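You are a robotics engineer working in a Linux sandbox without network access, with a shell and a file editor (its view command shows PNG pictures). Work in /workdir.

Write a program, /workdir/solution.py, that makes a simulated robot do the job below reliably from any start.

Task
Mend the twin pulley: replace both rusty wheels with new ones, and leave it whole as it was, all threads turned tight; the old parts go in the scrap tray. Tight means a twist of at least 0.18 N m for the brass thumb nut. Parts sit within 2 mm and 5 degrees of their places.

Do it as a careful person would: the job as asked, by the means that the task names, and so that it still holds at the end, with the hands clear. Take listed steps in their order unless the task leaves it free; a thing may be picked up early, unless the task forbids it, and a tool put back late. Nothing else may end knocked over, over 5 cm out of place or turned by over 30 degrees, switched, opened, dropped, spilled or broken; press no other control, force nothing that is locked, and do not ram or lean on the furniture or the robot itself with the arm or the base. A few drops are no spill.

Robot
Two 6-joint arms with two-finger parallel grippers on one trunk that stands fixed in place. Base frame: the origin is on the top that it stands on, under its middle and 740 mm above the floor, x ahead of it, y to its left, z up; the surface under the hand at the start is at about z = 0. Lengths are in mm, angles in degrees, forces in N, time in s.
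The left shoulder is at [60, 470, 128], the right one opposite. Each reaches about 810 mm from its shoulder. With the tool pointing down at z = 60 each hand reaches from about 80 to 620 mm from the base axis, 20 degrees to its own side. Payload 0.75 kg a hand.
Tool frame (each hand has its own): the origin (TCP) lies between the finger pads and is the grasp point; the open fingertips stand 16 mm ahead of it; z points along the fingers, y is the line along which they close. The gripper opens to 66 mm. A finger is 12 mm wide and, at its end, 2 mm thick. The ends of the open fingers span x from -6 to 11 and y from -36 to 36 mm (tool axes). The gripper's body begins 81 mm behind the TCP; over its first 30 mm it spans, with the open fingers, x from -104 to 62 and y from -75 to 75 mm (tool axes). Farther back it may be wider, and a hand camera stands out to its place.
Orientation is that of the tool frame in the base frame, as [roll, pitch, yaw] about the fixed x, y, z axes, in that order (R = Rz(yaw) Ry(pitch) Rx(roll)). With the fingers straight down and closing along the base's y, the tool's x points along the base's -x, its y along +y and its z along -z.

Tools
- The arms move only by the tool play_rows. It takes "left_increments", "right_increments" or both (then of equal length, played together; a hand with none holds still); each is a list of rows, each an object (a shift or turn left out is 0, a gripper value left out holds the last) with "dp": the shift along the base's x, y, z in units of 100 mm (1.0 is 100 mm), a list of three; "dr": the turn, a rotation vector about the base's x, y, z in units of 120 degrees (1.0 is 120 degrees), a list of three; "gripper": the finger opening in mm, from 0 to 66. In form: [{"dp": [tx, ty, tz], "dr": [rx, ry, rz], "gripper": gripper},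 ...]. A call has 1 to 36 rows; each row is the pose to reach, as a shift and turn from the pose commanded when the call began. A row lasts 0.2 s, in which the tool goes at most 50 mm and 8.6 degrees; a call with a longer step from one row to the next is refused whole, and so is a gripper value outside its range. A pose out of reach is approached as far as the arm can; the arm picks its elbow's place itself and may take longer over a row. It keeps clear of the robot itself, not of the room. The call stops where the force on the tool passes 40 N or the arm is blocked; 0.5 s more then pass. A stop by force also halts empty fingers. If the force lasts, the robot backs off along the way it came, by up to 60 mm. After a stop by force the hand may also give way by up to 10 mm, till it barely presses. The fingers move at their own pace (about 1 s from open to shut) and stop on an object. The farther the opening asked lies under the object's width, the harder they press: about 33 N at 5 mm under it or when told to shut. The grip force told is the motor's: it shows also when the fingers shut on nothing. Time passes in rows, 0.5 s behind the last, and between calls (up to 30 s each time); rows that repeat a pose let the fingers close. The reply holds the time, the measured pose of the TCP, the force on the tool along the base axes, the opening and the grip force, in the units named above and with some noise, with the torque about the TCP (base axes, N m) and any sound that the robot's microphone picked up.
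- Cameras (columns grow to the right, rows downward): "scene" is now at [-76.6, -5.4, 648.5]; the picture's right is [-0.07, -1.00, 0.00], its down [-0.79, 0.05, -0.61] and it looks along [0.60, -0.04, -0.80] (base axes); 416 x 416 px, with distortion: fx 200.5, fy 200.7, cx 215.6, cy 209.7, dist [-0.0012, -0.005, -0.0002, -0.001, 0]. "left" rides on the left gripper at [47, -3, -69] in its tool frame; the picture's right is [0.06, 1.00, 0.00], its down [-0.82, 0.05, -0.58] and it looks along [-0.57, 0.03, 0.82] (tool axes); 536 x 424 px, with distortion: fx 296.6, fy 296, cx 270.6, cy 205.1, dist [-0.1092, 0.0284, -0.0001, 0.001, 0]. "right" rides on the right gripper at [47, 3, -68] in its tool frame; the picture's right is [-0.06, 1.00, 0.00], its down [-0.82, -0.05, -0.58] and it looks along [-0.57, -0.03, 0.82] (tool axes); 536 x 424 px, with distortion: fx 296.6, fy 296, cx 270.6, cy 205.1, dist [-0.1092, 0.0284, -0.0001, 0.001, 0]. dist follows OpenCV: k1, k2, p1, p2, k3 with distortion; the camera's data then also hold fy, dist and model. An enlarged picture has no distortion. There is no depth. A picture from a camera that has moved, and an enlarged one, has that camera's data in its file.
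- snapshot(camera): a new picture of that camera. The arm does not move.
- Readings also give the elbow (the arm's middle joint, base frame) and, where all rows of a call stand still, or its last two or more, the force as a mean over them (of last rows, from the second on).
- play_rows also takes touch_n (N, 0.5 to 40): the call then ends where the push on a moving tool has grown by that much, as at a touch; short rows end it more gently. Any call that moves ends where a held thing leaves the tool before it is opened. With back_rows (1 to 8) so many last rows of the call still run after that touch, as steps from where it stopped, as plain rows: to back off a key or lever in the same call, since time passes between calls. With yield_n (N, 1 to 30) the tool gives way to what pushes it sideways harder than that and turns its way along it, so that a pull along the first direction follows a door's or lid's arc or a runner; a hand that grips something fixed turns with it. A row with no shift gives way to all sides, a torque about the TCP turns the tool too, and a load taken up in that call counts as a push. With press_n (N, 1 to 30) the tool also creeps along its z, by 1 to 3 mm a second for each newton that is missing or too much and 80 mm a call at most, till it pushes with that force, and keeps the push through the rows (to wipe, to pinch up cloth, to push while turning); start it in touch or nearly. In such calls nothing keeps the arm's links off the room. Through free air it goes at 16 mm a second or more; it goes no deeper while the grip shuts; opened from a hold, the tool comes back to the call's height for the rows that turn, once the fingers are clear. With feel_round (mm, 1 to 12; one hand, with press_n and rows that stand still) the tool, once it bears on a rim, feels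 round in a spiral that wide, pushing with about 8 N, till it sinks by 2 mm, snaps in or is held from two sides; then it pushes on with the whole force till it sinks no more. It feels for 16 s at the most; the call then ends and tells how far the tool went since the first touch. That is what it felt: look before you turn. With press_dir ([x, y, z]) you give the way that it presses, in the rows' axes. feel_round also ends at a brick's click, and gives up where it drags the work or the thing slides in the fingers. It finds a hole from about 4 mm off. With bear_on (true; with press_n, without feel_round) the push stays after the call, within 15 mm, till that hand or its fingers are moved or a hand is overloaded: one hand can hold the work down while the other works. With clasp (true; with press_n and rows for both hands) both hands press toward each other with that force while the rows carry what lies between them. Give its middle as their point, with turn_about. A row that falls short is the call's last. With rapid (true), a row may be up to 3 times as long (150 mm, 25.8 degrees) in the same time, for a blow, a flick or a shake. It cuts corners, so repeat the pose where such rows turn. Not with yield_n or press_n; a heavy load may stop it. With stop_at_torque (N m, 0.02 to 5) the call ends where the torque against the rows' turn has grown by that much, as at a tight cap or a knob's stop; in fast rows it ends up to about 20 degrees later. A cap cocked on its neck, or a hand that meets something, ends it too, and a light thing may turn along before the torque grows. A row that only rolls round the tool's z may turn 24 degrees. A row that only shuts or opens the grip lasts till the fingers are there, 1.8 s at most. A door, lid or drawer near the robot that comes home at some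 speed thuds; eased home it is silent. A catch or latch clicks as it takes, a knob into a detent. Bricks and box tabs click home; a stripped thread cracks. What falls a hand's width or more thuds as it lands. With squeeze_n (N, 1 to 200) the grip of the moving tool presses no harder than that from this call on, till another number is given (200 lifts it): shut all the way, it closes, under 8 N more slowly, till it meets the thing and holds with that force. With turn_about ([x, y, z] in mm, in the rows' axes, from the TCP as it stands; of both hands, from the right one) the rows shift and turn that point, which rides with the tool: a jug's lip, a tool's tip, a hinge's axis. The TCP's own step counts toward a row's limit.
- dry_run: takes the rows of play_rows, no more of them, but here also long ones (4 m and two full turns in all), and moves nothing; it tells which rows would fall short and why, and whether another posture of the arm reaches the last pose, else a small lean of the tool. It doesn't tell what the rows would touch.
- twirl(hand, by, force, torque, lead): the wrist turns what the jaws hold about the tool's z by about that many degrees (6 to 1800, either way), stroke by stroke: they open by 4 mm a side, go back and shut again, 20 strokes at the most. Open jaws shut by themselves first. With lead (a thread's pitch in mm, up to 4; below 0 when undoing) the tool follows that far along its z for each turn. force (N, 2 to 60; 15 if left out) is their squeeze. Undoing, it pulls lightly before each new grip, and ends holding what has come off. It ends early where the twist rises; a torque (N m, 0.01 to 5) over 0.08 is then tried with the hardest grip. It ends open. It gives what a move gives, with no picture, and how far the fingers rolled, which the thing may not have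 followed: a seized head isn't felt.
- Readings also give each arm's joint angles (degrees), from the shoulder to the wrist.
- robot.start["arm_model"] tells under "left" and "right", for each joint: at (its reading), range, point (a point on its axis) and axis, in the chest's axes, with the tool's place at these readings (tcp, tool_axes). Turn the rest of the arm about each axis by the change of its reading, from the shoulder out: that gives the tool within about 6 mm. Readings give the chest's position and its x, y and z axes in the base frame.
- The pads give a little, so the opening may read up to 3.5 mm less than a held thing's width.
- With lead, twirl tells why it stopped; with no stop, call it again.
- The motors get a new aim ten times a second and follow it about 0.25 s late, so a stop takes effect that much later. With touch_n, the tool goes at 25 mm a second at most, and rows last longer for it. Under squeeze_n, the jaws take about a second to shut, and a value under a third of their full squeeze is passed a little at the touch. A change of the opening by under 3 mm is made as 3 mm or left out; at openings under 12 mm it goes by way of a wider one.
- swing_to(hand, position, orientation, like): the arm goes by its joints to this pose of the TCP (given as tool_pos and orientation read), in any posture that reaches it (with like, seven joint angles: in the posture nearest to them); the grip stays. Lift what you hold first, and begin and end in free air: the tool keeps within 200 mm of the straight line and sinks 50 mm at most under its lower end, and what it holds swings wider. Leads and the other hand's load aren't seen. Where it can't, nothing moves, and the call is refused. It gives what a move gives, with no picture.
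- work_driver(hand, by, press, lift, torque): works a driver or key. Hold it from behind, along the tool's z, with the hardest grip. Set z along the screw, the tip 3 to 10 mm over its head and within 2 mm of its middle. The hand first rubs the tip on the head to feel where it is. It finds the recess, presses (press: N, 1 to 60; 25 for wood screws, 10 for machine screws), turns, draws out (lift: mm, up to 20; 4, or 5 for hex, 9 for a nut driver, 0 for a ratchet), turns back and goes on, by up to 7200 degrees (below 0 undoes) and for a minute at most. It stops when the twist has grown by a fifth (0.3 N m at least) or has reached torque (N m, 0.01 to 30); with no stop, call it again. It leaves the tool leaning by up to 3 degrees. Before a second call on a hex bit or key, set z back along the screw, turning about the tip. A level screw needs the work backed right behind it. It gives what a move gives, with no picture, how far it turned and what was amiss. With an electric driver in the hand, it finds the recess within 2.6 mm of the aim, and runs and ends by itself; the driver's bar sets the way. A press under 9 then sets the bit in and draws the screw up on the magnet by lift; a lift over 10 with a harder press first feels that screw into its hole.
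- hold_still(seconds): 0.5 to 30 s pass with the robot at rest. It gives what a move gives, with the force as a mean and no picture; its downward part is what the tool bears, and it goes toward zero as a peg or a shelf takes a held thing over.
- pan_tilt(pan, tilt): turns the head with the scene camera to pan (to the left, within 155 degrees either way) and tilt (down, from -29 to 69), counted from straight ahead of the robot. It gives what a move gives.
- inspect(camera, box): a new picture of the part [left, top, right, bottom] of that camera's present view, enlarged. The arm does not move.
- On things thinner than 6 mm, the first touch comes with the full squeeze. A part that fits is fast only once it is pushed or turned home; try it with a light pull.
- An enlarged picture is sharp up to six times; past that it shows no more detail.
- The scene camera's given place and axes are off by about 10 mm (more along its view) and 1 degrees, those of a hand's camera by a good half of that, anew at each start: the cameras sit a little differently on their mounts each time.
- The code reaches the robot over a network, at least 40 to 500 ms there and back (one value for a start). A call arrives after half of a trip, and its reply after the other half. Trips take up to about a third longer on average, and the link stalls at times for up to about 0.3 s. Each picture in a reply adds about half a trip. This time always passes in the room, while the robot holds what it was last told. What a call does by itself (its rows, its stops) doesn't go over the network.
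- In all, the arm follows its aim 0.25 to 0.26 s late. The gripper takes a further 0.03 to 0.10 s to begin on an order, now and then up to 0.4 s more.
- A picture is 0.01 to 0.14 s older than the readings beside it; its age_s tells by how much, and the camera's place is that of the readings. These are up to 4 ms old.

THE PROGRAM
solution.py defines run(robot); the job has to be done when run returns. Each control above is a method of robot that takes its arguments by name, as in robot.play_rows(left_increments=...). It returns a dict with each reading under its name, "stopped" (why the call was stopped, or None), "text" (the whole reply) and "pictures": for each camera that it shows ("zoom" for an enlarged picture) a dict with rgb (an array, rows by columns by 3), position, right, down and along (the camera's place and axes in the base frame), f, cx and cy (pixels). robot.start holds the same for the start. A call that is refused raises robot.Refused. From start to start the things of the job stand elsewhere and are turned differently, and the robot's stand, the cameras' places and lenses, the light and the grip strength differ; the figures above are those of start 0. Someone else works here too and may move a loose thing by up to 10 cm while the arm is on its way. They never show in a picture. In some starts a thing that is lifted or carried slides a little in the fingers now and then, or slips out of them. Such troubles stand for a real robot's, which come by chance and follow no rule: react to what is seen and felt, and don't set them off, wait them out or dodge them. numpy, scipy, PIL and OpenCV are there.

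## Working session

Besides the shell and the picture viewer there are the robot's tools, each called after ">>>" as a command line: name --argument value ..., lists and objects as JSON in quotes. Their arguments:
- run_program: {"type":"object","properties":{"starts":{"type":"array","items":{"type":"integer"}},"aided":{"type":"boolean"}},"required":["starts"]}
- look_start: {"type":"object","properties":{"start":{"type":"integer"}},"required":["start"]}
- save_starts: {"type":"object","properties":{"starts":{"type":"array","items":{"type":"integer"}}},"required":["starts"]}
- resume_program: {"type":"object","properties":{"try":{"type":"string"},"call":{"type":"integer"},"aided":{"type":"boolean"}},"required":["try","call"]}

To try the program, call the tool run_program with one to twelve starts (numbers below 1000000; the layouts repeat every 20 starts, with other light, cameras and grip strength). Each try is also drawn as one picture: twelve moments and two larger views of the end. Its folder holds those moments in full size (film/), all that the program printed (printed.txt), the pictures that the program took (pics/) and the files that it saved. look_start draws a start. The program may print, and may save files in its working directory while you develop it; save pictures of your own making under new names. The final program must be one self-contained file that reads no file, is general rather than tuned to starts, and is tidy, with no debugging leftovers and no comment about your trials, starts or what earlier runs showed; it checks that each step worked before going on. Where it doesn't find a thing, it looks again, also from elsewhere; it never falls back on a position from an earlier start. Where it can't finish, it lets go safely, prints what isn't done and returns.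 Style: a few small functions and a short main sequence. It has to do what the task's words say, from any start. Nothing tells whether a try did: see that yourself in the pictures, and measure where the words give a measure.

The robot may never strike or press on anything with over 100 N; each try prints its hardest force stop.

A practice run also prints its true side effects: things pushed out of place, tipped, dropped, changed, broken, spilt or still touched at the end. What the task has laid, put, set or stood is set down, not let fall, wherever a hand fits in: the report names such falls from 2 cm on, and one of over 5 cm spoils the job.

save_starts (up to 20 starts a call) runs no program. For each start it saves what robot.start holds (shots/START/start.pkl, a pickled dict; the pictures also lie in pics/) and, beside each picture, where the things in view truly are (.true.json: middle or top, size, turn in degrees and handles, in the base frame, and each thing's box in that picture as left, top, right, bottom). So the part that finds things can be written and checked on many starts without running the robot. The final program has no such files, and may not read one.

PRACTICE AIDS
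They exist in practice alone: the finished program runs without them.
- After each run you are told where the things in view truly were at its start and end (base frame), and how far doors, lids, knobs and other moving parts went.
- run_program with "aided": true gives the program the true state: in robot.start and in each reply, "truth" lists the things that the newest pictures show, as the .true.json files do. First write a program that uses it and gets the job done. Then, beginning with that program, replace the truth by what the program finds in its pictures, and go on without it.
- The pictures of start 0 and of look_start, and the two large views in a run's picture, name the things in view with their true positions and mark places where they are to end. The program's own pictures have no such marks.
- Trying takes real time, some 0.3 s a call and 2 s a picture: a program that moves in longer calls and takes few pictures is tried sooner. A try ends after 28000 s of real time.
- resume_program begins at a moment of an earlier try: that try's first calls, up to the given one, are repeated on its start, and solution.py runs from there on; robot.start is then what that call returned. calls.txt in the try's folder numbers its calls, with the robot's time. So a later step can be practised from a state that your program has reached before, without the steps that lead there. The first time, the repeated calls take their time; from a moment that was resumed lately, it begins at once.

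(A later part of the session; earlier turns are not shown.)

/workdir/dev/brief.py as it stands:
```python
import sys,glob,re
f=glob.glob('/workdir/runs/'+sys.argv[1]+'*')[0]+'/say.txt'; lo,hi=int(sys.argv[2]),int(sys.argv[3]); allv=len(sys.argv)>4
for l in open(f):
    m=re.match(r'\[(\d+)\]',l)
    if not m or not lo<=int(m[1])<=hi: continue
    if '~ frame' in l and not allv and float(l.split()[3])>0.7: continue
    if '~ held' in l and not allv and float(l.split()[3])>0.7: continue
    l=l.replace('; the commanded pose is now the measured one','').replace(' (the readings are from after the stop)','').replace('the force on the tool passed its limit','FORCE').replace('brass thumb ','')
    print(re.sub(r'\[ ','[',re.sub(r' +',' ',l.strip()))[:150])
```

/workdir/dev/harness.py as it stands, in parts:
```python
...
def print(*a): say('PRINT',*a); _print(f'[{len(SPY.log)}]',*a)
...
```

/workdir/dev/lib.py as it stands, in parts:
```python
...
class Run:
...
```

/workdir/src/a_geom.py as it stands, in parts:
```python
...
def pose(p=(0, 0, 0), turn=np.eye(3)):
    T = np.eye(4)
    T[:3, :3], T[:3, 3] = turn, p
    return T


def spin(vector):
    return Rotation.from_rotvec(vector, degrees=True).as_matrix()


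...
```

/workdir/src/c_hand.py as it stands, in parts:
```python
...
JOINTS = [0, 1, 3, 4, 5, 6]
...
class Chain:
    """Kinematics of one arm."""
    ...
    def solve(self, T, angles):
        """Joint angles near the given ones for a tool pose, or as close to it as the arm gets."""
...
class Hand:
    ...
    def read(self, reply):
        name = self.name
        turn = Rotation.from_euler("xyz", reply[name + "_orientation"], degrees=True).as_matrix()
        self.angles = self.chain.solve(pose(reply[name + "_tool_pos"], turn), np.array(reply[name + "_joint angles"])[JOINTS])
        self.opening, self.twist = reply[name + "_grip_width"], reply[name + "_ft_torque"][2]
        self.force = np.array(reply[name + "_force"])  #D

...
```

```bash
cd /workdir && python3 dev/brief.py 012_start101 0 480 | head -330
```

```text
[5] mount left 1.00 [39.5 1.1 -59.5]
[6] mount right 1.00 [47.5 0.9 -69.1]
[13] survey [282. 6.] 0.00 [285. 321.] [array([216., -228.]), array([294., -327.]), array([-39., 636.]), array([-129., 585.])]
[15] ~ frame 0.65 [-13.1 -11.2 -3.3] [-3.3 -1.6 3.1]
[17] ~ measure nut 0.72 [1.2 0.7 -1.7] [-0.5 0.1 0. ]
[17] nut height 55.31 [1.2 0.7] [([290.0, 20.0, 64.0], 0)]
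[19] take nut 28.20 [-1. 0.4 19.7]
[21] stroke 3.59 [-0.1 -0.9 -17.2] -0.04
[25] ~ measure nut 0.67 [0.3 0.5 2.1] [-1.2 0.4 -0. ]
[25] nut height 57.45 [0.3 0.5] [([290.0, 20.0, 65.0], 0)]
[28] take nut 28.90 [1.1 0.5 17.2]
[30] stroke 2.97 [0.1 -1.9 -14.4] -0.02
[33] ~ measure nut 0.76 [1. 0.9 -0.1] [-0.9 0.2 0. ]
[33] nut height 57.36 [1. 0.9] [([290.0, 20.0, 66.0], 0)]
[36] take nut 28.90 [0.3 -0. 17.6]
[38] stroke 2.07 [2.2 -1. -13.9] -0.07
[41] ~ measure nut 0.68 [0.9 0.7 1.5] [-1. 0.4 0. ]
[41] nut height 58.85 [0.9 0.7] [([290.0, 20.0, 67.0], 0)]
[45] take nut 28.20 [0. 0.2 20.4]
[47] stroke 1.87 [0.8 -1.1 -9.4] -0.04
[50] ~ measure nut 0.64 [1. 0.7 0.9] [-1.1 0.3 0. ]
[50] nut height 59.78 [1. 0.7] [([290.0, 20.0, 68.0], 0)]
[52] take nut 29.10 [0.5 0.6 18. ]
[54] stroke 2.12 [1.2 -1.3 -12. ] -0.05
[57] ~ measure nut 0.71 [0.8 0.6 1.1] [-0.9 0.5 0. ]
[57] nut height 60.88 [0.8 0.6] [([290.0, 20.0, 69.0], 0)]
[62] take nut 28.70 [-0.1 0.1 20.3]
[64] stroke 3.05 [-2.5 2.7 -13.9] -0.04
[67] ~ measure nut 0.64 [1.1 1.1 0.4] [-0.7 0.2 0. ]
[67] nut height 61.25 [1.1 1.1] [([290.0, 20.0, 70.0], 0)]
[72] take nut 28.70 [0.6 0.7 18.7]
[74] stroke 16.52 [-0.8 2. -1.8] -0.04
[78] ~ held 0.59 [1.4 0.1 -2.9] [0.7 -1.5 0. ]
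[80] set down nut [185.1 145.6 -2.4] [-1.6 3.9 10.9]
[92] take cover plate 32.50 [-24.6 -0.2 17.6]
[93] on pin [0.2 0.1 49.2] 0.12
[94] lifted cover plate [0.1 -0.5 -3.7]
[98] set down cover plate [453.9 290.9 0.5] [-0.8 0.8 7.4]
[111] take steel collar 20.90 [4.8 0. 17.5]
[112] on pin [-0. -38.7 39.9] 1.19
[113] lifted steel collar [-0.3 -0.2 -2.1]
[117] set down steel collar [278.6 -168.4 -0.6] [-3.4 -3.3 14.9]
[128] take steel collar 20.90 [6.6 0.5 17.4]
[129] on pin [-0.3 39.3 40.1] 2.36
[130] lifted steel collar [-0.2 -0.6 -0.9]
[134] set down steel collar [372.4 143.9 -0.1] [-3.5 3.3 14.7]
[145] take rusty wheel 49.30 [3.2 0.4 16.7]
[146] on pin [-0.4 -39.9 28.1] 0.64
[147] lifted rusty wheel [0.3 0.7 -2.5]
[149] ~ held 0.68 [-0.2 0. 0.1] [0.1 -0.2 0. ]
[149] ~ spot scrap tray 0.99 [-3.2 21.1 0.5] [0.4 0.3 0.1]
[151] ~ held 0.70 [-0. -0. -0.] [-0. 0.2 -0. ]
[153] set down rusty wheel [258.8 282.2 4.8] [-7. 4.2 25.7]
[156] ~ spot rusty wheel 0.88 [0.1 -0.2 -1.4] [-0. -1.3 0. ]
[166] take rusty wheel 49.30 [1.8 0.4 18. ]
[167] ~ held 0.70 [-0.4 -0.1 0.6] [-0.2 -0.9 0. ]
[167] on pin [-0.4 40.3 28. ] 1.02
[168] lifted rusty wheel [0.3 -0.5 -3.3]
[170] ~ spot scrap tray 0.93 [-1.7 -0.1 -1.4] [0. 1.5 0.1]
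[172] ~ held 0.68 [-0. 0. -0.] [-0. -0. 0.]
[174] set down rusty wheel [258.5 355.3 6.5] [-9.7 5.9 36.1]
[177] ~ spot rusty wheel 0.83 [-2.7 1. 2. ] [0.2 -0.1 0. ]
[180] ~ spot new wheel 0.96 [-1.6 -1.8 -2. ] [-0. 0.1 -0. ]
[182] ~ spot new wheel 0.85 [0.5 0.4 1.4] [-0.6 0.5 -0. ]
[188] take new wheel 49.30 [5.6 -3.2 18.1]
[189] stopped stopped in row 6 (right hand): the held thing left the tool
[189] PRINT the new wheel slipped out of the right hand; trying again
[193] ~ spot new wheel 0.96 [1.5 -2.3 -0.8] [0.2 -0.4 0. ]
[195] ~ spot new wheel 0.86 [-0.2 0.4 0.6] [-0.3 0.6 -0. ]
[201] stopped stopped in row 1 (right hand): FORCE at 40 N
[201] PRINT the right arm was stopped: stopped in row 1 (right hand): FORCE at 40 N; trying again
[204] ~ spot new wheel 0.96 [3. 5.5 -0.7] [0.3 -0.5 0. ]
[206] ~ spot new wheel 0.86 [-0. -0.1 0.6] [-0.3 0.5 -0. ]
[211] stopped stopped in row 1 (right hand): FORCE at 49 N
[211] PRINT the right arm was stopped: stopped in row 1 (right hand): FORCE at 49 N; trying again
[214] ~ spot new wheel 0.94 [0.7 0.8 -0.4] [0.3 -0.6 0. ]
[216] ~ spot new wheel 0.85 [0. 0.1 0.5] [-0.4 0.6 0. ]
[222] stopped stopped in row 1 (right hand): FORCE at 40 N
[222] PRINT the right arm was stopped: stopped in row 1 (right hand): FORCE at 40 N; trying again
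[223] stopped stopped in row 5 (right hand): the held thing left the tool
[223] PRINT the right arm was stopped: stopped in row 5 (right hand): the held thing left the tool; trying again
[225] ~ spot new wheel 0.94 [3.9 9.6 -0.4] [0.3 -0.2 0. ]
[227] ~ spot new wheel 0.86 [-0.4 -0.8 0.8] [-0.2 0.2 -0. ]
[230] stopped stopped in row 1 (right hand): FORCE at 46 N
[230] PRINT the right arm was stopped: stopped in row 1 (right hand): FORCE at 46 N; trying again
[233] ~ spot new wheel 0.92 [0.4 0.9 -0.9] [0.3 -0.4 0. ]
[235] ~ spot new wheel 0.87 [-0.1 0.1 0.5] [-0.2 0.5 0. ]
[241] take new wheel 47.80 [5.2 -6.6 17.8]
[242] lifted new wheel [-0.1 -0.1 -3.3]
[246] line [0. -3.2 0. ] -0.26 [0.1 0.2 0.4]
[248] line [-1. 0.3 0. ] -1.11 [0.3 0.2 0.6]
[250] line [-1.4 0.4 0. ] 1.46 [0.2 0.4 0.3]
[252] line [-0.1 -0. 0. ] 1.67 [-0.1 0.4 0.1]
[254] enter [0.3 1. -2. ] [-1.9 -2. 2. ]
[256] enter [-0.2 0.2 -6.5] [0. 1.6 -0.3]
[258] slid [0.3 0.4 0.3] 0.63 [1.7 1.4 8.7]
[261] ~ measure new wheel 0.81 [0. 0.5 0.6] [0.2 0.1 -0. ]
[264] ~ spot new wheel 0.94 [-2.5 -1. -1.9] [-0. -0.1 -0. ]
[266] ~ spot new wheel 0.91 [0.1 0.4 1.3] [0.3 -0.4 0. ]
[269] stopped stopped in row 1 (right hand): FORCE at 56 N
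[269] PRINT the right arm was stopped: stopped in row 1 (right hand): FORCE at 56 N; trying again
[272] ~ spot new wheel 0.94 [-0.7 -0.6 -1. ] [-0.2 -0.1 0. ]
[274] ~ spot new wheel 0.89 [1.1 0.2 1.2] [-0.3 -0.3 0. ]
[278] stopped stopped in row 1 (right hand): FORCE at 48 N
[278] PRINT the right arm was stopped: stopped in row 1 (right hand): FORCE at 48 N; trying again
[281] ~ spot new wheel 0.95 [-1.9 -0.1 -0.9] [0.1 -0.1 -0. ]
[283] ~ spot new wheel 0.86 [2.1 0.2 0.6] [0.2 -0.1 0. ]
[289] take new wheel 47.90 [6.8 -5.4 18.4]
[290] lifted new wheel [-0.4 -0.1 -2.7]
[295] line [-1. 5.3 0. ] -0.18 [0.9 -1.7 0.4]
[297] line [-0.5 -0.3 0. ] 2.21 [0.2 -0.2 0.5]
[299] line [-0.7 -0.3 0. ] 2.59 [0.2 -0.2 0.5]
[301] line [-0.5 0.3 0. ] 5.00 [0.1 -0.6 0.5]
[303] ~ held 0.70 [-0.1 0. 0.1] [0. 0.2 -0. ]
[303] enter [0.8 -0.5 0.3] [-0.2 -1.7 -1.5]
[305] enter [0.8 0.2 0.2] [-0.4 -0.7 -1.4]
[307] enter [-0.2 -0.2 -1.8] [-0.1 -1.9 -0.5]
[309] enter [-0.2 -0. -1.9] [0.1 -2. -0.3]
[311] enter [-0.3 0. -2.1] [-1. -2.7 -0.1]
[313] ~ held 0.70 [-0.1 0. 0.2] [0.2 0.1 0. ]
[313] slid [0.1 0.1 0.2] 0.58 [2.9 6.6 4.7]
[316] ~ measure new wheel 0.84 [-0.2 0.2 0.3] [0.1 -0.1 0. ]
[319] ~ spot steel collar 0.89 [-1. -0.8 -2.2] [-0.1 -0.1 -0. ]
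[321] ~ spot steel collar 0.89 [0.3 0.3 3.2] [0.1 -0.3 -0. ]
[327] take steel collar 20.60 [6.2 -0.1 16.7]
[328] lifted steel collar [-0.2 -1. -1.9]
[332] line [0.5 0.3 0. ] -2.28 [0.7 0.4 0.9]
[334] line [1.8 -1. 0. ] 0.39 [-0.2 0.4 0.5]
[336] line [-1.6 -2. 0. ] 3.65 [0.4 0.2 -0.2]
[338] line [-0.5 -0.2 0. ] 3.86 [0. -0.4 -0.2]
[340] enter [-1.9 -1.3 -0.4] [-0.6 -1.1 2.4]
[342] enter [-1.7 -0.8 -0.3] [-1.3 -3.5 4.1]
[344] enter [0.3 0.6 -1.9] [-0.1 -1.2 2.6]
[346] enter [0.3 0.2 -4.7] [-0.4 0.1 0.8]
[348] slid [0.6 0.1 1.5] 1.28 [0.6 1.3 1.5]
[350] slid [0.9 0.5 -0.3] 0.18 [-1.3 -1.7 6. ]
[353] ~ measure steel collar 1.00 [-0.2 -0.3 0.3] [-0.1 0.1 -0. ]
[357] ~ spot steel collar 0.84 [0.7 3.9 1.5] [-0. -0.1 -0. ]
[359] ~ spot steel collar 0.88 [2.6 -0.2 0.2] [0. -0.1 0. ]
[365] take steel collar 20.90 [7.8 -5.1 16.8]
[366] lifted steel collar [-0.3 0.7 -2. ]
[371] line [-1.5 2. 0. ] 2.61 [0.3 0.5 0.3]
[373] line [-1. 1.4 0. ] 0.87 [0.6 0.4 0.3]
[375] line [-2.7 0.3 0. ] 2.14 [-0. 0.1 0.2]
[377] line [-1.1 -0.5 0. ] 3.00 [0.3 -0.1 -0.4]
[379] line [1.5 0.5 0. ] 2.84 [1.1 0.3 -0.7]
[381] line [1. 0.1 0. ] 2.93 [1.3 0.2 -0.5]
[383] line [0.3 -1.2 0. ] 3.26 [1. -0. -0.4]
[385] line [-0.9 0.7 0. ] 2.65 [0.6 0.3 -0.3]
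[388] enter [0.3 0. -6.1] [-1.9 0.8 -0.1]
[390] slid [-0.7 -0. 1.8] 0.52 [0.2 1.3 7. ]
[392] slid [-1. 0.2 2.2] 0.68 [-3.2 6.6 11.2]
[394] slid [-1.2 0.1 2.7] 1.83 [-2.7 8.2 21.4]
[396] slid [-1.3 0. 2.9] 0.20 [-5.3 10.6 21.2]
[399] ~ measure steel collar 0.95 [-0. 0.5 0.1] [0.2 0. -0. ]
[402] ~ spot cover plate 0.95 [-0.8 -1.1 2.7] [-0.1 0.5 -0. ]
[404] ~ spot cover plate 0.93 [0.2 0.8 -1.6] [-0. -0.4 0.2]
[409] take cover plate 32.80 [-25.3 -0.7 17.6]
[410] lifted cover plate [-0.4 0.7 -4.2]
[414] line [-0. -2.8 0. ] 2.02 [0.4 -0.3 0.4]
[416] line [-0.6 0.7 0. ] -1.02 [0.5 0.9 0.3]
[418] line [-2.1 -1.4 0. ] 1.20 [-0.2 0.3 0.4]
[420] line [-0.6 -0.3 0. ] -0.12 [-0.2 0.1 -0.2]
[422] line [-0.6 1.6 0. ] 2.32 [-0.1 0.4 -0.2]
[424] line [1.3 -1.7 0. ] 4.21 [0. -0.4 -0.2]
[426] line [0. -0.1 0. ] 4.64 [-0.3 -0. 0.1]
[428] enter [0.9 -0.5 -0.5] [-1.3 0.7 -1. ]
[430] enter [-0.5 1. -3.5] [-0.3 1.7 -2.2]
[432] slid [-0.1 0.2 0.4] 0.41 [-1. 1.3 4.4]
[435] ~ measure cover plate 0.94 [-0.1 0.1 0.3] [0. 0. -0.]
[438] ~ spot nut 0.84 [-0.4 -0.2 -4.9] [-0.3 0.1 -0. ]
[440] ~ spot nut 0.65 [0.5 -0.6 2.1] [-0. -0.5 -0. ]
[444] stopped stopped in row 1 (left hand): FORCE at 48 N
[444] PRINT the left arm was stopped: stopped in row 1 (left hand): FORCE at 48 N; trying again
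[447] ~ spot nut 0.86 [-1. 0.7 -2.4] [-0. -0.3 -0. ]
[449] ~ spot nut 0.62 [1.2 -1.2 3.1] [-0.3 -0.1 -0. ]
[455] take nut 29.10 [2.1 -2. 20. ]
[456] lifted nut [0.5 0.4 -2.9]
[458] ~ held 0.54 [2.1 0.1 0.7] [-0.2 0.1 0. ]
[460] ~ held 0.55 [-0.1 -0.1 0.3] [-0.2 -0.1 -0. ]
[460] line [1.7 -1.7 0. ] -1.88 [-0.4 0.2 -0.2]
[462] ~ held 0.51 [0.7 -0.1 -0.6] [-0.3 -1.3 -0. ]
[462] line [1.5 0.2 0. ] 1.77 [-0.5 -1.2 0.1]
[464] ~ held 0.53 [0.1 0.1 -0. ] [-0.1 -0.4 0. ]
[464] line [0.1 -0.3 0. ] 1.70 [-0.8 -1.7 0.2]
[466] ~ held 0.54 [-0.4 -0. 0.3] [0. 0.8 0. ]
[466] line [0.6 0.1 0. ] 7.95 [0.2 0.3 0.1]
[468] ~ held 0.58 [0.4 -0. -0.6] [-0.1 -0.4 -0. ]
[468] line [-2.6 -0.3 0. ] 2.15 [-0.6 -0.2 -0.1]
[470] ~ held 0.58 [0. -0.1 0.1] [-0. -0.1 0. ]
[470] line [-0.8 -0.8 0. ] 0.41 [-0.1 -0.5 -0.3]
[472] ~ held 0.54 [-0.4 0. 0.4] [-0.1 0.8 -0. ]
[472] line [0.4 0.5 0. ] 5.44 [0.1 0.5 0.1]
[474] ~ held 0.54 [-0.4 0.1 0.4] [0.3 0.9 -0. ]
[474] line [0.6 0.7 0. ] 6.01 [0.4 1.4 0.1]
[477] ~ held 0.57 [-0.1 0. 0.2] [0.2 0.1 0. ]
[477] enter [0.2 0.2 -1.6] [-0.4 2.9 0.5]
[478] PRINT the nut slipped out of the left hand; trying again
[480] SOUND heard: thud, thud
```

View /workdir/runs/012_start101/film.png

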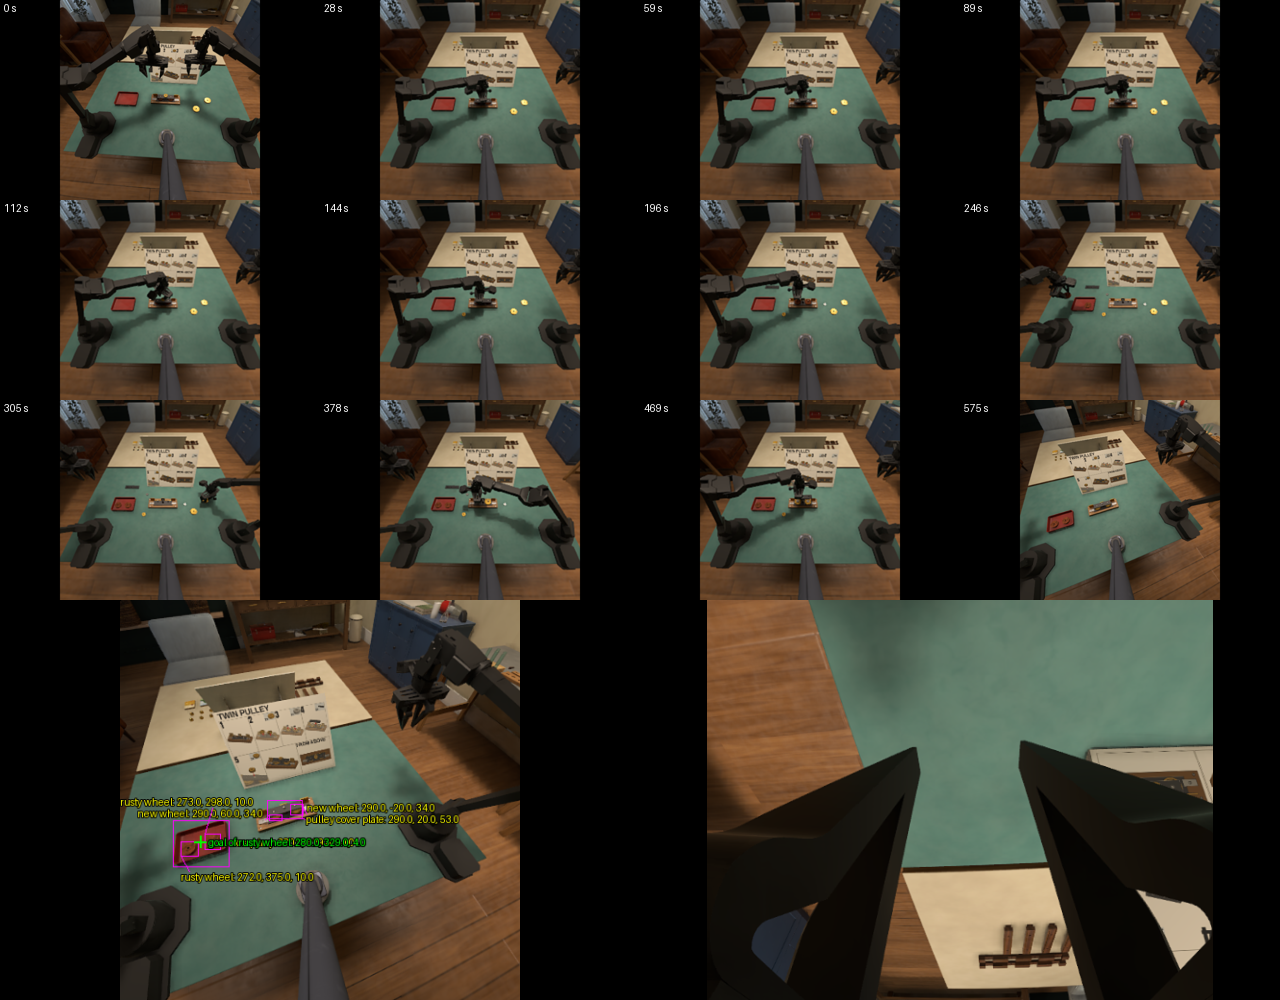

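```bash
cd /workdir && cat dev/a6.py; python3 - <<'E'
exec(open('/workdir/dev/lib.py').read())
R=Run('012_start101')
for i in (1,20,21,189,201):
    print(i,R.log[i-1][0],R.log[i-1][2]['text'][:900]); print()
print(R.start.keys())
print({k:v for k,v in R.start.items() if k in('left_tool_pos','left_orientation','right_tool_pos','right_orientation')})
print(R.start['arm_model']['left'])
E
```

```text
import sys
__name__='x'; exec(open('/workdir/dev/a5.py').read())
np.set_printoptions(precision=1)
R=Run(sys.argv[1])
for s in series(R,sys.argv[2]):
    if int(sys.argv[3])<=s[1]<=int(sys.argv[4]) and s[9]>1: print(s[1],'lag',s[2],'moved',s[3].round().astype(int),'r',int(s[5]),'z',int(s[6]),'F',int(s[7]),'n',s[9])
1 play_rows t: 1.0
left_tool_pos: [273.3, 92.8, 283.1]
left_orientation: [178.7, -0.8, 179.7]
left_force: [-0.7, 2.4, -1.0]
left_mean force: [-1.27, 1.88, -1.32]
left_ft_torque: [-0.03, -0.03, -0.01]
left_grip_width: 66.0
left_gripper_force: 0.1
left_joint angles: [60.5, 18.6, 0.0, 54.1, 0.1, 108.9, 60.2]
left_elbow: [134.9, 337.9, 393.0]
right_tool_pos: [321.3, -146.4, 263.7]
right_orientation: [-179.2, -0.7, -179.6]
right_force: [0.9, -0.4, -0.3]
right_mean force: [0.11, 0.2, 0.32]
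right_ft_torque: [-0.01, 0.04, 0.02]
right_grip_width: 66.0
right_gripper_force: 0.0
right_joint angles: [51.1, 12.9, 0.0, 66.3, 0.1, 101.9, 50.6]
right_elbow: [138.8, -372.9, 407.0]
left joints allow a turn about the tool's z of: [230.0, -110.0]
chest position: [-0.0, 0.2, 127.9]
chest axes: [[1.0, 0.0, 0.0], [0.0, 1.0, 0.0], [0.0, 0.0, 1.0]]
head pan, tilt: [2.8, 60.2]

20 play_rows t: 24.7
left_tool_pos: [289.7, 22.2, 74.9]
left_orientation: [177.8, 1.3, -38.4]
left_force: [1.3, -5.3, -16.0]
left_ft_torque: [-0.15, -0.05, -0.04]
left_grip_width: 28.2
left_gripper_force: 28.7
left_joint angles: [61.9, 33.0, 0.0, 71.0, 2.6, 76.3, -157.1]
left_elbow: [160.0, 282.0, 346.9]
right_tool_pos: [276.3, -429.6, 275.3]
right_orientation: [179.0, -0.4, -179.7]
right_force: [1.5, 0.5, -0.5]
right_ft_torque: [-0.03, -0.04, -0.03]
right_grip_width: 66.0
right_gripper_force: 0.1
right_joint angles: [9.7, -25.4, 0.0, 105.7, 1.0, 99.9, 9.5]
right_elbow: [-14.1, -482.8, 425.1]
left joints allow a turn about the tool's z of: [10.0, -330.0]
chest position: [-0.0, 0.2, 127.9]
chest axes: [[1.0, 0.0, -0.0002], [0.0, 1.0, 0.0], [0.0002, 0.0, 1.0]]
head pan, tilt: [0.1, 58.1]

21 play_rows t: 28.4
left_tool_pos: [288.9, 22.5, 78.0]
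left_orientation: [178.1, -0.9, -78.7]
left_force: [-0.1, -0.9, -17.2]
left_ft_torque: [-0.09, 0.05, -0.04]
left_grip_width: 28.2
left_gripper_force: 29.4
left_joint angles: [62.1, 32.2, 0.0, 71.7, 2.1, 75.7, 162.8]
left_elbow: [157.9, 284.1, 349.8]
right_tool_pos: [276.2, -429.7, 275.3]
right_orientation: [179.0, -0.4, -179.7]
right_force: [1.1, -0.1, -0.1]
right_ft_torque: [-0.02, -0.02, -0.06]
right_grip_width: 66.0
right_gripper_force: 0.1
right_joint angles: [9.6, -25.4, 0.0, 105.7, 1.0, 100.0, 9.5]
right_elbow: [-14.1, -482.8, 425.1]
left joints allow a turn about the tool's z of: [330.0, -10.0]
chest position: [-0.0, 0.2, 127.9]
chest axes: [[1.0, 0.0, -0.0002], [0.0, 1.0, 0.0], [0.0002, 0.0, 1.0]]
head pan, tilt: [0.1, 58.1]

189 play_rows t: 268.0
left_tool_pos: [304.4, 447.3, 272.0]
left_orientation: [-175.6, 1.7, -176.2]
left_force: [-1.8, 0.1, -0.6]
left_ft_torque: [0.01, -0.03, -0.05]
left_grip_width: 63.4
left_gripper_force: 0.1
left_joint angles: [1.9, -22.4, 0.0, 104.2, 4.2, 96.1, 6.1]
left_elbow: [0.9, 472.1, 428.1]
right_tool_pos: [306.4, -310.2, 110.0]
right_orientation: [-178.1, 0.5, -145.9]
right_force: [-0.2, -1.0, -1.4]
right_ft_torque: [0.03, 0.01, -0.04]
right_grip_width: 26.2
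right_gripper_force: 0.1
right_joint angles: [34.2, -7.7, 0.0, 122.1, -2.0, 65.2, 0.9]
right_elbow: [75.0, -459.9, 433.1]
right joints allow a turn about the tool's z of: [170.0, -170.0]
chest position: [-0.0, 0.2, 127.9]
chest axes: [[1.0, 0.0, 0.0], [0.0, 1.0, 0.0], [0.0, 0.0, 1.0]]
head pan, tilt: [0.1, 58.1]
stopped in row 6 (right hand): the held thing left the tool; the commanded pose is now the measured one

201 play_rows t: 279.6
left_tool_pos: [304.6, 447.3, 271.9]
left_orientation: [-175.6, 1.8, -176.2]
left_force: [-0.3, -0.5, 0.1]
left_mean force: [0.45, -0.52, 0.16]
left_ft_torque: [-0.04, 0.05, -0.02]
left_grip_width: 63.4
left_gripper_force: 0.0
left_joint angles: [1.9, -22.4, 0.0, 104.2, 4.2, 96.0, 6.1]
left_elbow: [0.9, 472.1, 428.1]
right_tool_pos: [329.1, -336.3, 16.7]
right_orientation: [-179.8, 1.6, -147.3]
right_force: [-0.3, 0.5, -1.4]
right_mean force: [-18.22, -8.78, 26.72]
right_ft_torque: [-0.02, -0.03, 0.03]
right_grip_width: 49.3
right_gripper_force: 1.3
right_joint angles: [26.4, 3.6, 0.0, 130.2, 0.0, 44.7, -6.4]
right_elbow: [130.1, -435.0, 423.8]
right joints allow a turn about the tool's z of: [180.0, -170.0]
chest position: [-0.0, 0.2, 127.9]
chest axes: [[1.0, 0.0001, 0.0], [-0.0001, 1.0, 0.0], [0.0, 0.0, 1.0]]
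head pan, tilt: [0.1, 58.1]
stops so far: 1, the hardest at 40 N
st

dict_keys(['stopped', 'text', 't', 'left_tool_pos', 'left_orientation', 'left_force', 'left_ft_torque', 'left_grip_width', 'left_gripper_force', 'left_joint angles', 'left_elbow', 'right_tool_pos', 'right_orientation', 'right_force', 'right_ft_torque', 'right_grip_width', 'right_gripper_force', 'right_joint angles', 'right_elbow', 'chest position', 'chest axes', 'head pan, tilt', 'truth', 'arm_model'])
{'left_tool_pos': [273.8, 92.0, 282.7], 'left_orientation': [179.0, -0.7, 179.7], 'right_tool_pos': [321.1, -146.7, 263.7], 'right_orientation': [-179.2, -0.8, -179.6]}
{'at': [60.45, 18.6, 0.0, 54.1, 0.1, 108.55, 60.16], 'range': [[-175.0, 175.0], [-104.0, 70.0], [0.0, 0.0], [2.0, 178.0], [-175.0, 175.0], [-105.0, 126.0], [-175.0, 175.0]], 'point': [[60.0, 470.0, -48.0], [60.0, 470.0, 0.0], [60.0, 470.0, 0.0], [135.0, 337.7, 265.4], [229.2, 171.5, 324.9], [276.3, 88.5, 354.6], [275.0, 90.4, 249.9]], 'axis': [[0.0, 0.0, -1.0], [0.8699, 0.4932, 0.0], [0.0, 0.0, 0.0], [0.8699, 0.4932, 0.0], [-0.4708, 0.8306, -0.2974], [0.8702, 0.4927, -0.0017], [0.0122, -0.0181, 0.9998]], 'slides': [False, False, False, False, False, False, False], 'tcp': [273.9, 92.1, 154.9], 'tool_axes': [[-0.9999, 0.0048, 0.0115], [0.005, 0.9998, 0.018], [-0.0114, 0.0181, -0.9998]]}
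```

```bash
cd /workdir && cat dev/a5.py; cat > dev/a7.py <<'E'
exec(open('/workdir/dev/lib.py').read())
np.set_printoptions(precision=1)
def series(R,h,off=(0,0,0)):
    ch=Chain(R.start,h)
    def meas(r):
        T=pose(r[h+'_tool_pos'],Rotation.from_euler('xyz',r[h+'_orientation'],degrees=True).as_matrix())
        return T,np.array(r[h+'_joint angles'])[JOINTS]
    T,q=meas(R.start); C=pose(T[:3,3]+off,np.diag([-1.,1,-1])); qc=ch.solve(C,q); exact=False; out=[]
    for i,(n,k,r) in enumerate(R.log):
        if n!='play_rows' or h+'_increments' not in k: continue
        rows=k[h+'_increments']; path=[]; C0=C; q0=qc
        for row in rows:
            C=pose(C0[:3,3]+np.array(row['dp'])*100,spin(np.array(row['dr'])*120)@C0[:3,:3]); qc=ch.solve(C,qc); path.append(qc)
        T,q1=meas(r)
        out.append(dict(call=i+1,path=np.array(path),q0=q0,qb=q,q=q1,T=T,C=C,F=np.array(r[h+'_force']),exact=exact,stopped=r['stopped'],r=norm(T[:2,3]-ch.points[1,:2]),w=r[h+'_grip_width']))
        q=q1
        if r['stopped']: C=T; qc=q1; exact=True
    return out
if __name__=='__main__':
    R=Run(sys.argv[1])
    for s in series(R,sys.argv[2]):
        if int(sys.argv[3])<=s['call']<=int(sys.argv[4]) and abs(s['path'][-1]-s['q0']).max()>0.01:
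            print(s['call'],'E' if s['exact'] else ' ','lag',s['path'][-1]-s['q'],'cmd',s['path'][-1]-s['q0'],'r',int(s['r']),'z',int(s['T'][2,3]),'F',int(norm(s['F'])),'STOP' if s['stopped'] else '')
E
python3 dev/a7.py 012_start101 right 189 400
```

```text
exec(open('/workdir/dev/lib.py').read())
def series(R,h):
    ch=Chain(R.start,h); 
    def rd(r):
        T=pose(r[h+'_tool_pos'],Rotation.from_euler('xyz',r[h+'_orientation'],degrees=True).as_matrix()); return T,ch.solve(T,np.array(r[h+'_joint angles'])[JOINTS])
    C,q=rd(R.start); c=q.copy(); out=[]; seg=0
    for i,(n,k,r) in enumerate(R.log):
        if n=='swing_to' and k['hand']==h:
            C=pose(k['position'],Rotation.from_euler('xyz',k['orientation'],degrees=True).as_matrix()); _,q=rd(r); c=ch.solve(C,q); seg+=1
        if n!='play_rows' or h+'_increments' not in k: continue
        rows=k[h+'_increments']; cs=[c]
        for row in rows: cs.append(ch.solve(pose(C[:3,3]+100*np.array(row.get('dp',[0,0,0])),spin(120*np.array(row.get('dr',[0,0,0])))@C[:3,:3]),cs[-1]))
        C=pose(C[:3,3]+100*np.array(row.get('dp',[0,0,0])),spin(120*np.array(row.get('dr',[0,0,0])))@C[:3,:3]); c=cs[-1]
        T,q1=rd(r)
        if r['stopped']: C,c=T,q1; seg+=1; q=q1; continue
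        cs=np.array(cs); d=cs[-1]-cs[max(0,len(cs)*2//3-1)]
        out.append((seg,i+1,c-q1,q1-q,d,norm(T[:2,3]-ch.points[1,:2]),T[2,3],abs(np.array(r[h+'_force'])).max(),q1,len(rows))); q=q1
    return out
if __name__=='__main__':
  for run in sys.argv[1:]:
    R=Run(run)
    for h in('left','right'):
        S=[s for s in series(R,h) if s[7]<4.5]
        if len(S)<25: continue
        print(run,h,len(S))
        for j in range(6):
            P=[s for s in S if abs(s[3][j])>0.8 and s[3][j]*s[4][j]>0]
            segs=sorted({s[0] for s in P}); sg=np.array([np.sign(s[3][j]) for s in P]); r=np.array([(s[5]-450)/100 for s in P])
            A=np.c_[sg,sg*r,r,[[s[0]==g for g in segs] for s in P]]; y=np.array([s[2][j] for s in P])
            x=np.linalg.solve(A.T@A+np.diag([0,.5,.5]+[0]*len(segs))+1e-6*np.eye(A.shape[1]),A.T@y); print('  j',j,len(P),'DB %.2f +%.2f/100mm, sag %.2f/100mm, rms %.2f'%(x[0],x[1],x[2],np.std(y-A@x)),'offs',x[3:5])
189   lag [ 0.1 -0.4  0.1 -0.2 -1.7  0.4] cmd [  1.1 -12.2  -9.6   1.6  21.   -1.2] r 293 z 110 F 1 STOP
190 E lag [ 0.  -1.  -0.4 -0.1  0.8  0.2] cmd [ -1.5 -14.4 -19.    1.6  33.3  -1.7] r 244 z 269 F 2 
192 E lag [-0.5  0.4  0.3 -0.2 -0.  -0.2] cmd [ -7.2  14.   19.2  -0.4 -31.9  -4.7] r 289 z 114 F 1 
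194 E lag [-0.4  0.2  0.6 -0.1 -0.3 -0.1] cmd [ -0.6   9.4   5.9   1.  -15.4  -1.1] r 298 z 39 F 1 
196 E lag [ 0.1  0.8 -0.1 -0.2  0.1  0.3] cmd [ 0.9  3.6  1.3 -0.9 -4.3  1.3] r 296 z 16 F 5 
197 E lag [ 0.1  0.8 -0.1 -0.2 -1.1  0.2] cmd [ 0.   0.  -0.   0.  -1.2 -0.1] r 296 z 16 F 15 
198 E lag [ 0.1  0.9 -0.1 -0.2 -2.2  0.5] cmd [ 0.   0.  -0.  -0.  -1.2 -0.1] r 296 z 16 F 21 
199 E lag [ 0.1  1.1 -0.4 -0.2 -2.6  1. ] cmd [ 0.   0.  -0.  -0.  -1.1 -0.1] r 296 z 16 F 27 
200 E lag [-0.1  1.2 -0.6  0.1 -3.4  1. ] cmd [ 0.   0.  -0.  -0.  -1.  -0.1] r 297 z 16 F 34 
202 E lag [ 0.  -0.8 -0.5  0.  -0.3  0.4] cmd [  0.  -11.   -9.9  -0.8  19.9   1.3] r 301 z 110 F 1 
203 E lag [-0.4 -0.7  0.5  0.  -0.2  0.6] cmd [-1.  -0.9  1.3  0.   1.9  0.9] r 293 z 113 F 2 
205 E lag [ 0.2  0.3  0.3  0.2 -0.5  0. ] cmd [  1.3   9.7   6.4   0.6 -15.4   0.4] r 297 z 38 F 1 
207 E lag [ 0.1  0.5  0.6 -0.1 -1.1  0.3] cmd [ 0.2  3.7  1.3 -0.7 -4.3 -0.4] r 297 z 16 F 11 
208 E lag [ 0.2  0.7  0.4 -0.1 -2.2  0.9] cmd [ 0.   0.   0.   0.2 -1.5 -0.1] r 297 z 16 F 23 
209 E lag [ 0.2  0.9  0.   0.1 -3.   1.2] cmd [ 0.   0.   0.   0.2 -1.4 -0.1] r 297 z 16 F 30 
210 E lag [ 0.2  1.1 -0.3  0.2 -3.9  1.4] cmd [ 0.   0.   0.   0.2 -1.4 -0.1] r 297 z 16 F 33 
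211 E lag [ 0.3  1.3 -0.5  0.4 -4.8  1.8] cmd [ 0.   0.   0.   0.2 -1.4 -0.1] r 297 z 16 F 5 STOP
212 E lag [-0.  -1.1 -0.5 -0.1  0.4  0.3] cmd [ -0.  -10.7 -10.   -0.5  19.8   0.8] r 302 z 107 F 1 
213 E lag [-0.1 -1.2  0.7  0.1  0.5 -0.3] cmd [-0.  -1.4  1.2  0.2  1.1  2.3] r 298 z 113 F 2 
215 E lag [-0.3  0.   0.8  0.  -0.6 -0.6] cmd [ -0.3   9.    7.1   0.9 -15.3  -1.7] r 298 z 42 F 1 
217 E lag [ 0.1  0.5  0.6 -0.2 -0.5 -0.3] cmd [ 0.9  4.2  1.3 -0.9 -4.9  1.1] r 297 z 16 F 2 
218 E lag [ 0.   0.5  0.5 -0.5 -1.7  0.1] cmd [-0.   0.  -0.  -0.4 -1.3 -0.1] r 298 z 16 F 15 
219 E lag [-0.3  0.7  0.2 -0.1 -2.5  0.1] cmd [-0.   0.  -0.  -0.4 -1.2 -0.1] r 298 z 16 F 26 
220 E lag [-0.4  0.8  0.1 -0.4 -3.2  0.2] cmd [-0.   0.  -0.  -0.4 -1.  -0.1] r 299 z 16 F 31 
221 E lag [-0.5  1.  -0.1 -0.7 -3.6  0.9] cmd [-0.   0.  -0.  -0.4 -0.9 -0.1] r 299 z 16 F 35 
223 E lag [-0.1 -1.1 -0.6 -0.3  0.3  0.5] cmd [  0.  -10.4 -10.    0.2  19.5  -0.3] r 305 z 106 F 1 STOP
224 E lag [-0.5 -0.4  0.2  0.1  0.1  0.2] cmd [-2.7 -2.2  1.5  0.8  2.1  1.2] r 291 z 110 F 2 
226 E lag [ 0.3  0.4  0.3  0.3 -0.2 -0.1] cmd [  2.1   9.7   5.6   0.5 -14.9   1.2] r 300 z 38 F 0 
228 E lag [-0.   1.2  0.1 -0.  -0.6 -0.4] cmd [ 0.1  3.5  1.7 -0.6 -4.5 -0.2] r 296 z 16 F 18 
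229 E lag [-0.2  1.4 -0.2 -0.3 -2.5  0.4] cmd [-0.   0.  -0.  -0.6 -2.6 -0.2] r 297 z 16 F 34 
230 E lag [-0.5  1.9 -0.7 -0.3 -4.1  0.4] cmd [-0.   0.  -0.  -0.6 -2.4 -0.2] r 297 z 17 F 3 STOP
231 E lag [ 0.1 -1.1 -0.  -0.   0.1  0.4] cmd [ -0.  -10.  -10.5   0.2  19.7  -0.3] r 306 z 110 F 0 
232 E lag [-0.2 -1.   0.9  0.2  0.1  0.2] cmd [-1.1 -1.4  1.3  0.7  0.7  2.2] r 302 z 115 F 1 
234 E lag [-0.2  0.1  0.2  0.2  0.3 -0.8] cmd [ -0.2   8.6   7.7   0.8 -15.1  -1.3] r 298 z 39 F 0 
236 E lag [ 0.3  0.3  0.3 -0.2 -0.4 -0.4] cmd [ 0.7  4.4  0.1 -0.7 -4.3 -0.5] r 303 z 17 F 1 
237 E lag [ 0.2  0.2  0.3 -0.4 -0.8 -0.2] cmd [-0.   0.   0.  -0.2 -0.6 -0. ] r 303 z 16 F 6 
238 E lag [ 0.1  0.2  0.3 -0.4 -1.5 -0. ] cmd [-0.   0.   0.  -0.1 -0.6 -0. ] r 303 z 16 F 12 
239 E lag [-0.1  0.2  0.3 -0.1 -1.8  0.1] cmd [-0.   0.   0.  -0.1 -0.6 -0. ] r 303 z 16 F 18 
240 E lag [-0.3  0.4 -0.  -0.  -1.8  0.1] cmd [-0.   0.  -0.  -0.2 -0.5 -0. ] r 304 z 16 F 23 
242 E lag [-0.2 -0.9 -0.2 -0.1 -0.1 -0.1] cmd [  0.8 -10.7  -9.4   0.3  20.2  -0.2] r 309 z 106 F 3 
243 E lag [ 0.6 -0.  -1.1 -0.4  0.3 -0.3] cmd [ 33.7  38.7 -54.6   0.9  17.5 -24.5] r 507 z 99 F 4 
245 E lag [ 0.8 -0.9  0.7 -0.3 -0.5 -0.3] cmd [ 0.8 -1.2  7.5 -0.9 -7.2 -3. ] r 504 z 73 F 5 
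247 E lag [ 0.6 -0.3 -0.7 -0.5  0.2  0.5] cmd [ 0.2  1.2 -2.2 -0.1  0.9  0.7] r 507 z 72 F 3 
249 E lag [ 0.3 -1.4 -0.3 -0.5 -0.2  0.7] cmd [-0.3 -1.  -0.2 -0.1  0.2  0.6] r 507 z 74 F 2 
251 E lag [ 0.3 -1.4 -0.3 -0.6 -0.3  0.4] cmd [-0.   0.  -0.  -0.4 -0.1 -0. ] r 507 z 75 F 2 
253 E lag [ 0.3  0.1 -0.3 -0.6  0.3  0.4] cmd [ 0.   1.8  0.2 -0.  -0.1  0. ] r 508 z 71 F 3 
255 E lag [ 0.2 -0.3 -0.2 -0.5  0.5  0.4] cmd [ 0.   0.2  0.  -0.1  0.3  0. ] r 507 z 66 F 1 
257 E lag [ 0.1 -0.2  1.  -0.2 -0.3 -0.1] cmd [-0.3  0.4  4.9  1.  -6.2 -0.6] r 507 z 44 F 8 
260 E lag [ 0.2 -2.1 -0.2 -0.4  0.1 -0. ] cmd [ 0.  -2.5 -4.5  0.   5.1  0.1] r 508 z 67 F 2 
262 E lag [ 0.2 -2.1 -0.4 -0.4  0.3  0.1] cmd [ 0.  -1.4 -6.6 -0.   7.6  0.1] r 511 z 112 F 2 
263 E lag [-0.2 -0.9  0.7 -0.  -0.2  0.1] cmd [ -6.1 -41.1  57.9   0.  -17.5  26.7] r 300 z 126 F 1 
265 E lag [ 0.4  0.1  0.7  0.2 -0.5 -0.1] cmd [  0.8   9.9   7.6   0.5 -15.    0. ] r 299 z 46 F 1 
267 E lag [ 0.5  1.   0.4 -0.3 -0.9  0.3] cmd [ 0.2  4.5  2.4 -0.4 -5.8  0.4] r 292 z 16 F 16 
268 E lag [ 0.3  1.2  0.1  0.1 -3.5  1.1] cmd [ 0.   0.   0.   0.2 -3.3 -0.1] r 293 z 16 F 38 
269 E lag [ 0.4  1.9 -0.6  0.1 -5.5  1. ] cmd [-0.   0.   0.   0.1 -3.1 -0.2] r 293 z 16 F 2 STOP
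270 E lag [ 0.  -0.9 -0.4 -0.3 -0.3  0.4] cmd [  0.   -9.8 -10.9  -0.3  19.8   0.4] r 301 z 107 F 0 
271 E lag [-0.1 -1.2  0.3  0.  -0.3  0.2] cmd [-0.2 -1.1  0.6 -0.3  0.8  1.7] r 299 z 112 F 1 
273 E lag [ 0.3 -0.1  0.7  0.1 -0.6 -0.4] cmd [  0.6   8.5   7.4   0.6 -14.6  -0.5] r 299 z 43 F 1 
275 E lag [ 0.1  0.3  0.7 -0.1 -0.8 -0.1] cmd [ 0.1  4.1  1.8 -0.9 -4.9  0.3] r 297 z 16 F 10 
276 E lag [ 0.1  0.5  0.4 -0.2 -2.5  0.9] cmd [-0.   0.   0.  -0.1 -2.2 -0.1] r 297 z 16 F 21 
277 E lag [ 0.   0.8  0.  -0.2 -3.8  0.7] cmd [-0.   0.   0.  -0.1 -2.  -0.1] r 297 z 16 F 37 
278 E lag [-0.1  1.2 -0.2 -0.2 -5.3  1.3] cmd [-0.   0.   0.  -0.1 -2.1 -0.2] r 297 z 17 F 5 STOP
279 E lag [ 0.1 -1.2 -0.2  0.   0.  -0.4] cmd [ -0.   -9.3 -10.9   0.   19.3  -0. ] r 309 z 105 F 1 
280 E lag [-0.2 -1.3  1.   0.2 -0.1 -0.2] cmd [-0.6 -2.3  1.4  0.1  1.5  2.2] r 302 z 116 F 1 
282 E lag [ 0.4 -0.   0.7  0.2 -0.4 -0.7] cmd [  0.9   7.9   8.3   0.4 -14.5  -0.5] r 293 z 43 F 1 
284 E lag [-0.4  0.1  0.6  0.  -0.7 -1.2] cmd [-0.7  4.8  0.5 -0.3 -5.8 -0.7] r 300 z 16 F 6 
285 E lag [-0.4  0.1  0.6 -0.1 -1.6 -0.9] cmd [-0.   0.   0.  -0.1 -1.  -0.1] r 301 z 16 F 14 
286 E lag [-0.4  0.2  0.4 -0.2 -2.2 -0.5] cmd [-0.   0.   0.  -0.1 -0.9 -0.1] r 301 z 16 F 18 
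287 E lag [-0.4  0.4  0.2 -0.5 -2.5  0.3] cmd [-0.   0.   0.  -0.1 -0.9 -0.1] r 301 z 17 F 25 
288 E lag [-0.5  0.5 -0.  -0.6 -3.   0.2] cmd [-0.   0.   0.  -0.3 -0.7 -0.1] r 301 z 17 F 29 
290 E lag [-0.2 -1.2 -0.8 -0.1  0.3 -0.6] cmd [  1.  -10.4  -9.6   0.5  20.1   0.3] r 310 z 100 F 2 
291 E lag [-0.2 -1.4 -0.2 -0.1 -0.3 -0.6] cmd [ 0.  -0.6 -1.6 -0.   2.   0. ] r 314 z 112 F 3 
292 E lag [  0.8   6.3 -13.5  -0.1   4.5  -1.6] cmd [   8.4   71.5 -114.     1.    43.6  -20.1] r 580 z 104 F 4 
294 E lag [  0.2  20.3 -39.1   0.   25.7  -0.9] cmd [-1.3  5.4 -2.9  2.3  4.1 -5. ] r 579 z 73 F 5 
296 E lag [  0.7  20.5 -38.9  -0.3  23.1  -0.9] cmd [ 0.8  0.   0.  -1.7 -1.1  0.2] r 575 z 76 F 3 
298 E lag [  0.7  20.5 -38.8  -0.4  22.9  -0.9] cmd [-0.   0.   0.  -0.1 -0.1 -0. ] r 575 z 76 F 4 
300 E lag [  0.7  20.5 -38.4  -0.5  22.6  -1. ] cmd [-0.   0.   0.  -0.1 -0.1 -0.1] r 576 z 78 F 3 
302 E lag [  0.7  20.5 -39.3  -0.2  23.3  -1. ] cmd [ 0.   0.   0.  -0.   0.1 -0. ] r 575 z 74 F 2 
304 E lag [  0.6  20.5 -39.3   0.1  23.5  -0.9] cmd [ 0.   0.   0.   0.3 -0.   0.1] r 576 z 73 F 1 
306 E lag [  0.6  20.5 -39.7   0.2  23.9  -0.9] cmd [0.  0.  0.  0.2 0.2 0.1] r 575 z 72 F 1 
308 E lag [  0.6  20.5 -39.6   0.1  23.9  -1. ] cmd [ 0.   0.   0.  -0.1  0.  -0. ] r 575 z 72 F 2 
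310 E lag [  0.6  20.5 -39.6   0.   23.8  -1. ] cmd [ 0.   0.   0.  -0.1 -0.1 -0. ] r 575 z 71 F 2 
312 E lag [  0.5  20.6 -45.1   0.   36.   -1. ] cmd [-0.1  0.   0.   0.   6.2  0.4] r 576 z 45 F 8 
315 E lag [  0.5  20.7 -40.5  -0.1  26.   -1.2] cmd [-0.   0.   0.  -0.  -4.2  0.1] r 573 z 69 F 0 
317 E lag [  0.5   8.4 -17.4   0.    7.2  -1.1] cmd [  0.  -12.3  13.9  -0.1  -9.8   0.5] r 572 z 117 F 4 
318 E lag [ 0.8  1.4 -3.1 -0.2  0.6 -0.5] cmd [-11.9 -47.7  80.6  -2.  -30.6  29.7] r 391 z 122 F 3 
320 E lag [ 0.7  2.7 -3.3  0.4  0.6 -1. ] cmd [ -0.1   6.1   9.7   1.5 -14.5  -0.1] r 382 z 44 F 1 
322 E lag [ 0.6  2.5 -3.2  0.6  0.8 -1.4] cmd [-0.1  3.8  0.4  0.7 -4.  -0.6] r 387 z 16 F 4 
323 E lag [ 0.6  2.5 -3.2  0.3  0.4 -1.5] cmd [-0.   0.   0.  -0.3 -0.4 -0. ] r 387 z 16 F 9 
324 E lag [ 0.6  2.5 -3.3 -0.1 -0.1 -1.4] cmd [-0.   0.   0.  -0.3 -0.4 -0. ] r 387 z 16 F 13 
325 E lag [ 0.5  2.5 -3.3 -0.3 -0.5 -1.3] cmd [-0.   0.   0.  -0.3 -0.4 -0. ] r 387 z 16 F 12 
326 E lag [ 0.5  2.6 -3.4 -0.6 -0.8 -1.3] cmd [-0.   0.   0.  -0.3 -0.5 -0. ] r 387 z 16 F 16 
328 E lag [ 0.5  1.6 -4.3  0.4  0.6 -1.3] cmd [ 0.  -8.2 -9.8  0.7 17.4 -0.3] r 394 z 105 F 2 
329 E lag [ 0.8  3.2 -6.3  0.   1.8 -1.7] cmd [  8.8  24.6 -38.2   1.9  15.2 -31.4] r 511 z 107 F 4 
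331 E lag [ 0.3  1.5 -4.4 -0.2  1.2 -1.3] cmd [ -1.1  -3.7  12.4   0.4 -12.8  -2.7] r 507 z 71 F 3 
333 E lag [ 0.8  1.1 -4.3 -0.1  1.2 -0.7] cmd [ 0.5 -0.9  0.3 -0.5 -0.3  1.1] r 507 z 73 F 3 
335 E lag [ 0.9  1.3 -4.9 -0.1  1.5 -0.7] cmd [ 0.1 -0.4 -0.   0.7  0.4  0.6] r 505 z 77 F 3 
337 E lag [ 0.9  1.4 -4.9 -0.2  1.4 -0.7] cmd [-0.   0.   0.  -0.1 -0.7 -0. ] r 506 z 77 F 3 
339 E lag [ 0.8  3.  -5.4 -0.2  2.  -0.8] cmd [ 0.   1.7  0.3 -0.  -0.1  0. ] r 505 z 73 F 2 
341 E lag [ 0.8  3.2 -5.3 -0.5  1.5 -0.8] cmd [-0.   0.2  0.  -0.3 -0.5 -0.1] r 505 z 73 F 5 
343 E lag [ 0.8  3.1 -5.3 -0.5  1.8 -0.9] cmd [-0.   0.2  0.  -0.3 -0.4 -0. ] r 507 z 71 F 2 
345 E lag [ 0.7  3.1 -5.4 -0.4  2.1 -1. ] cmd [ 0.   0.1  0.  -0.1  0.2  0. ] r 507 z 68 F 0 
347 E lag [ 0.4  2.8 -4.5  0.2  1.8 -1.5] cmd [-0.6 -0.   2.5  1.2 -2.8 -1. ] r 507 z 58 F 2 
349 E lag [ 0.4  3.3 -5.1  0.   2.  -1.7] cmd [-0.2  1.3 -1.6  0.4  1.5 -1.8] r 507 z 56 F 6 
352 E lag [ 0.4  1.3 -5.7 -0.1  1.7 -1. ] cmd [ 0.  -2.3 -3.9 -0.1  5.1  1.2] r 505 z 75 F 2 
354 E lag [ 0.4  1.6 -6.2 -0.1  2.  -0.9] cmd [ 0.  -1.  -5.4 -0.3  6.5  0.7] r 506 z 111 F 1 
355 E lag [ 2.9  0.2 -0.9 -0.1 -0.8  1.7] cmd [-45.8 -52.2  34.8  -5.4  19.   46.2] r 250 z 292 F 2 
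```

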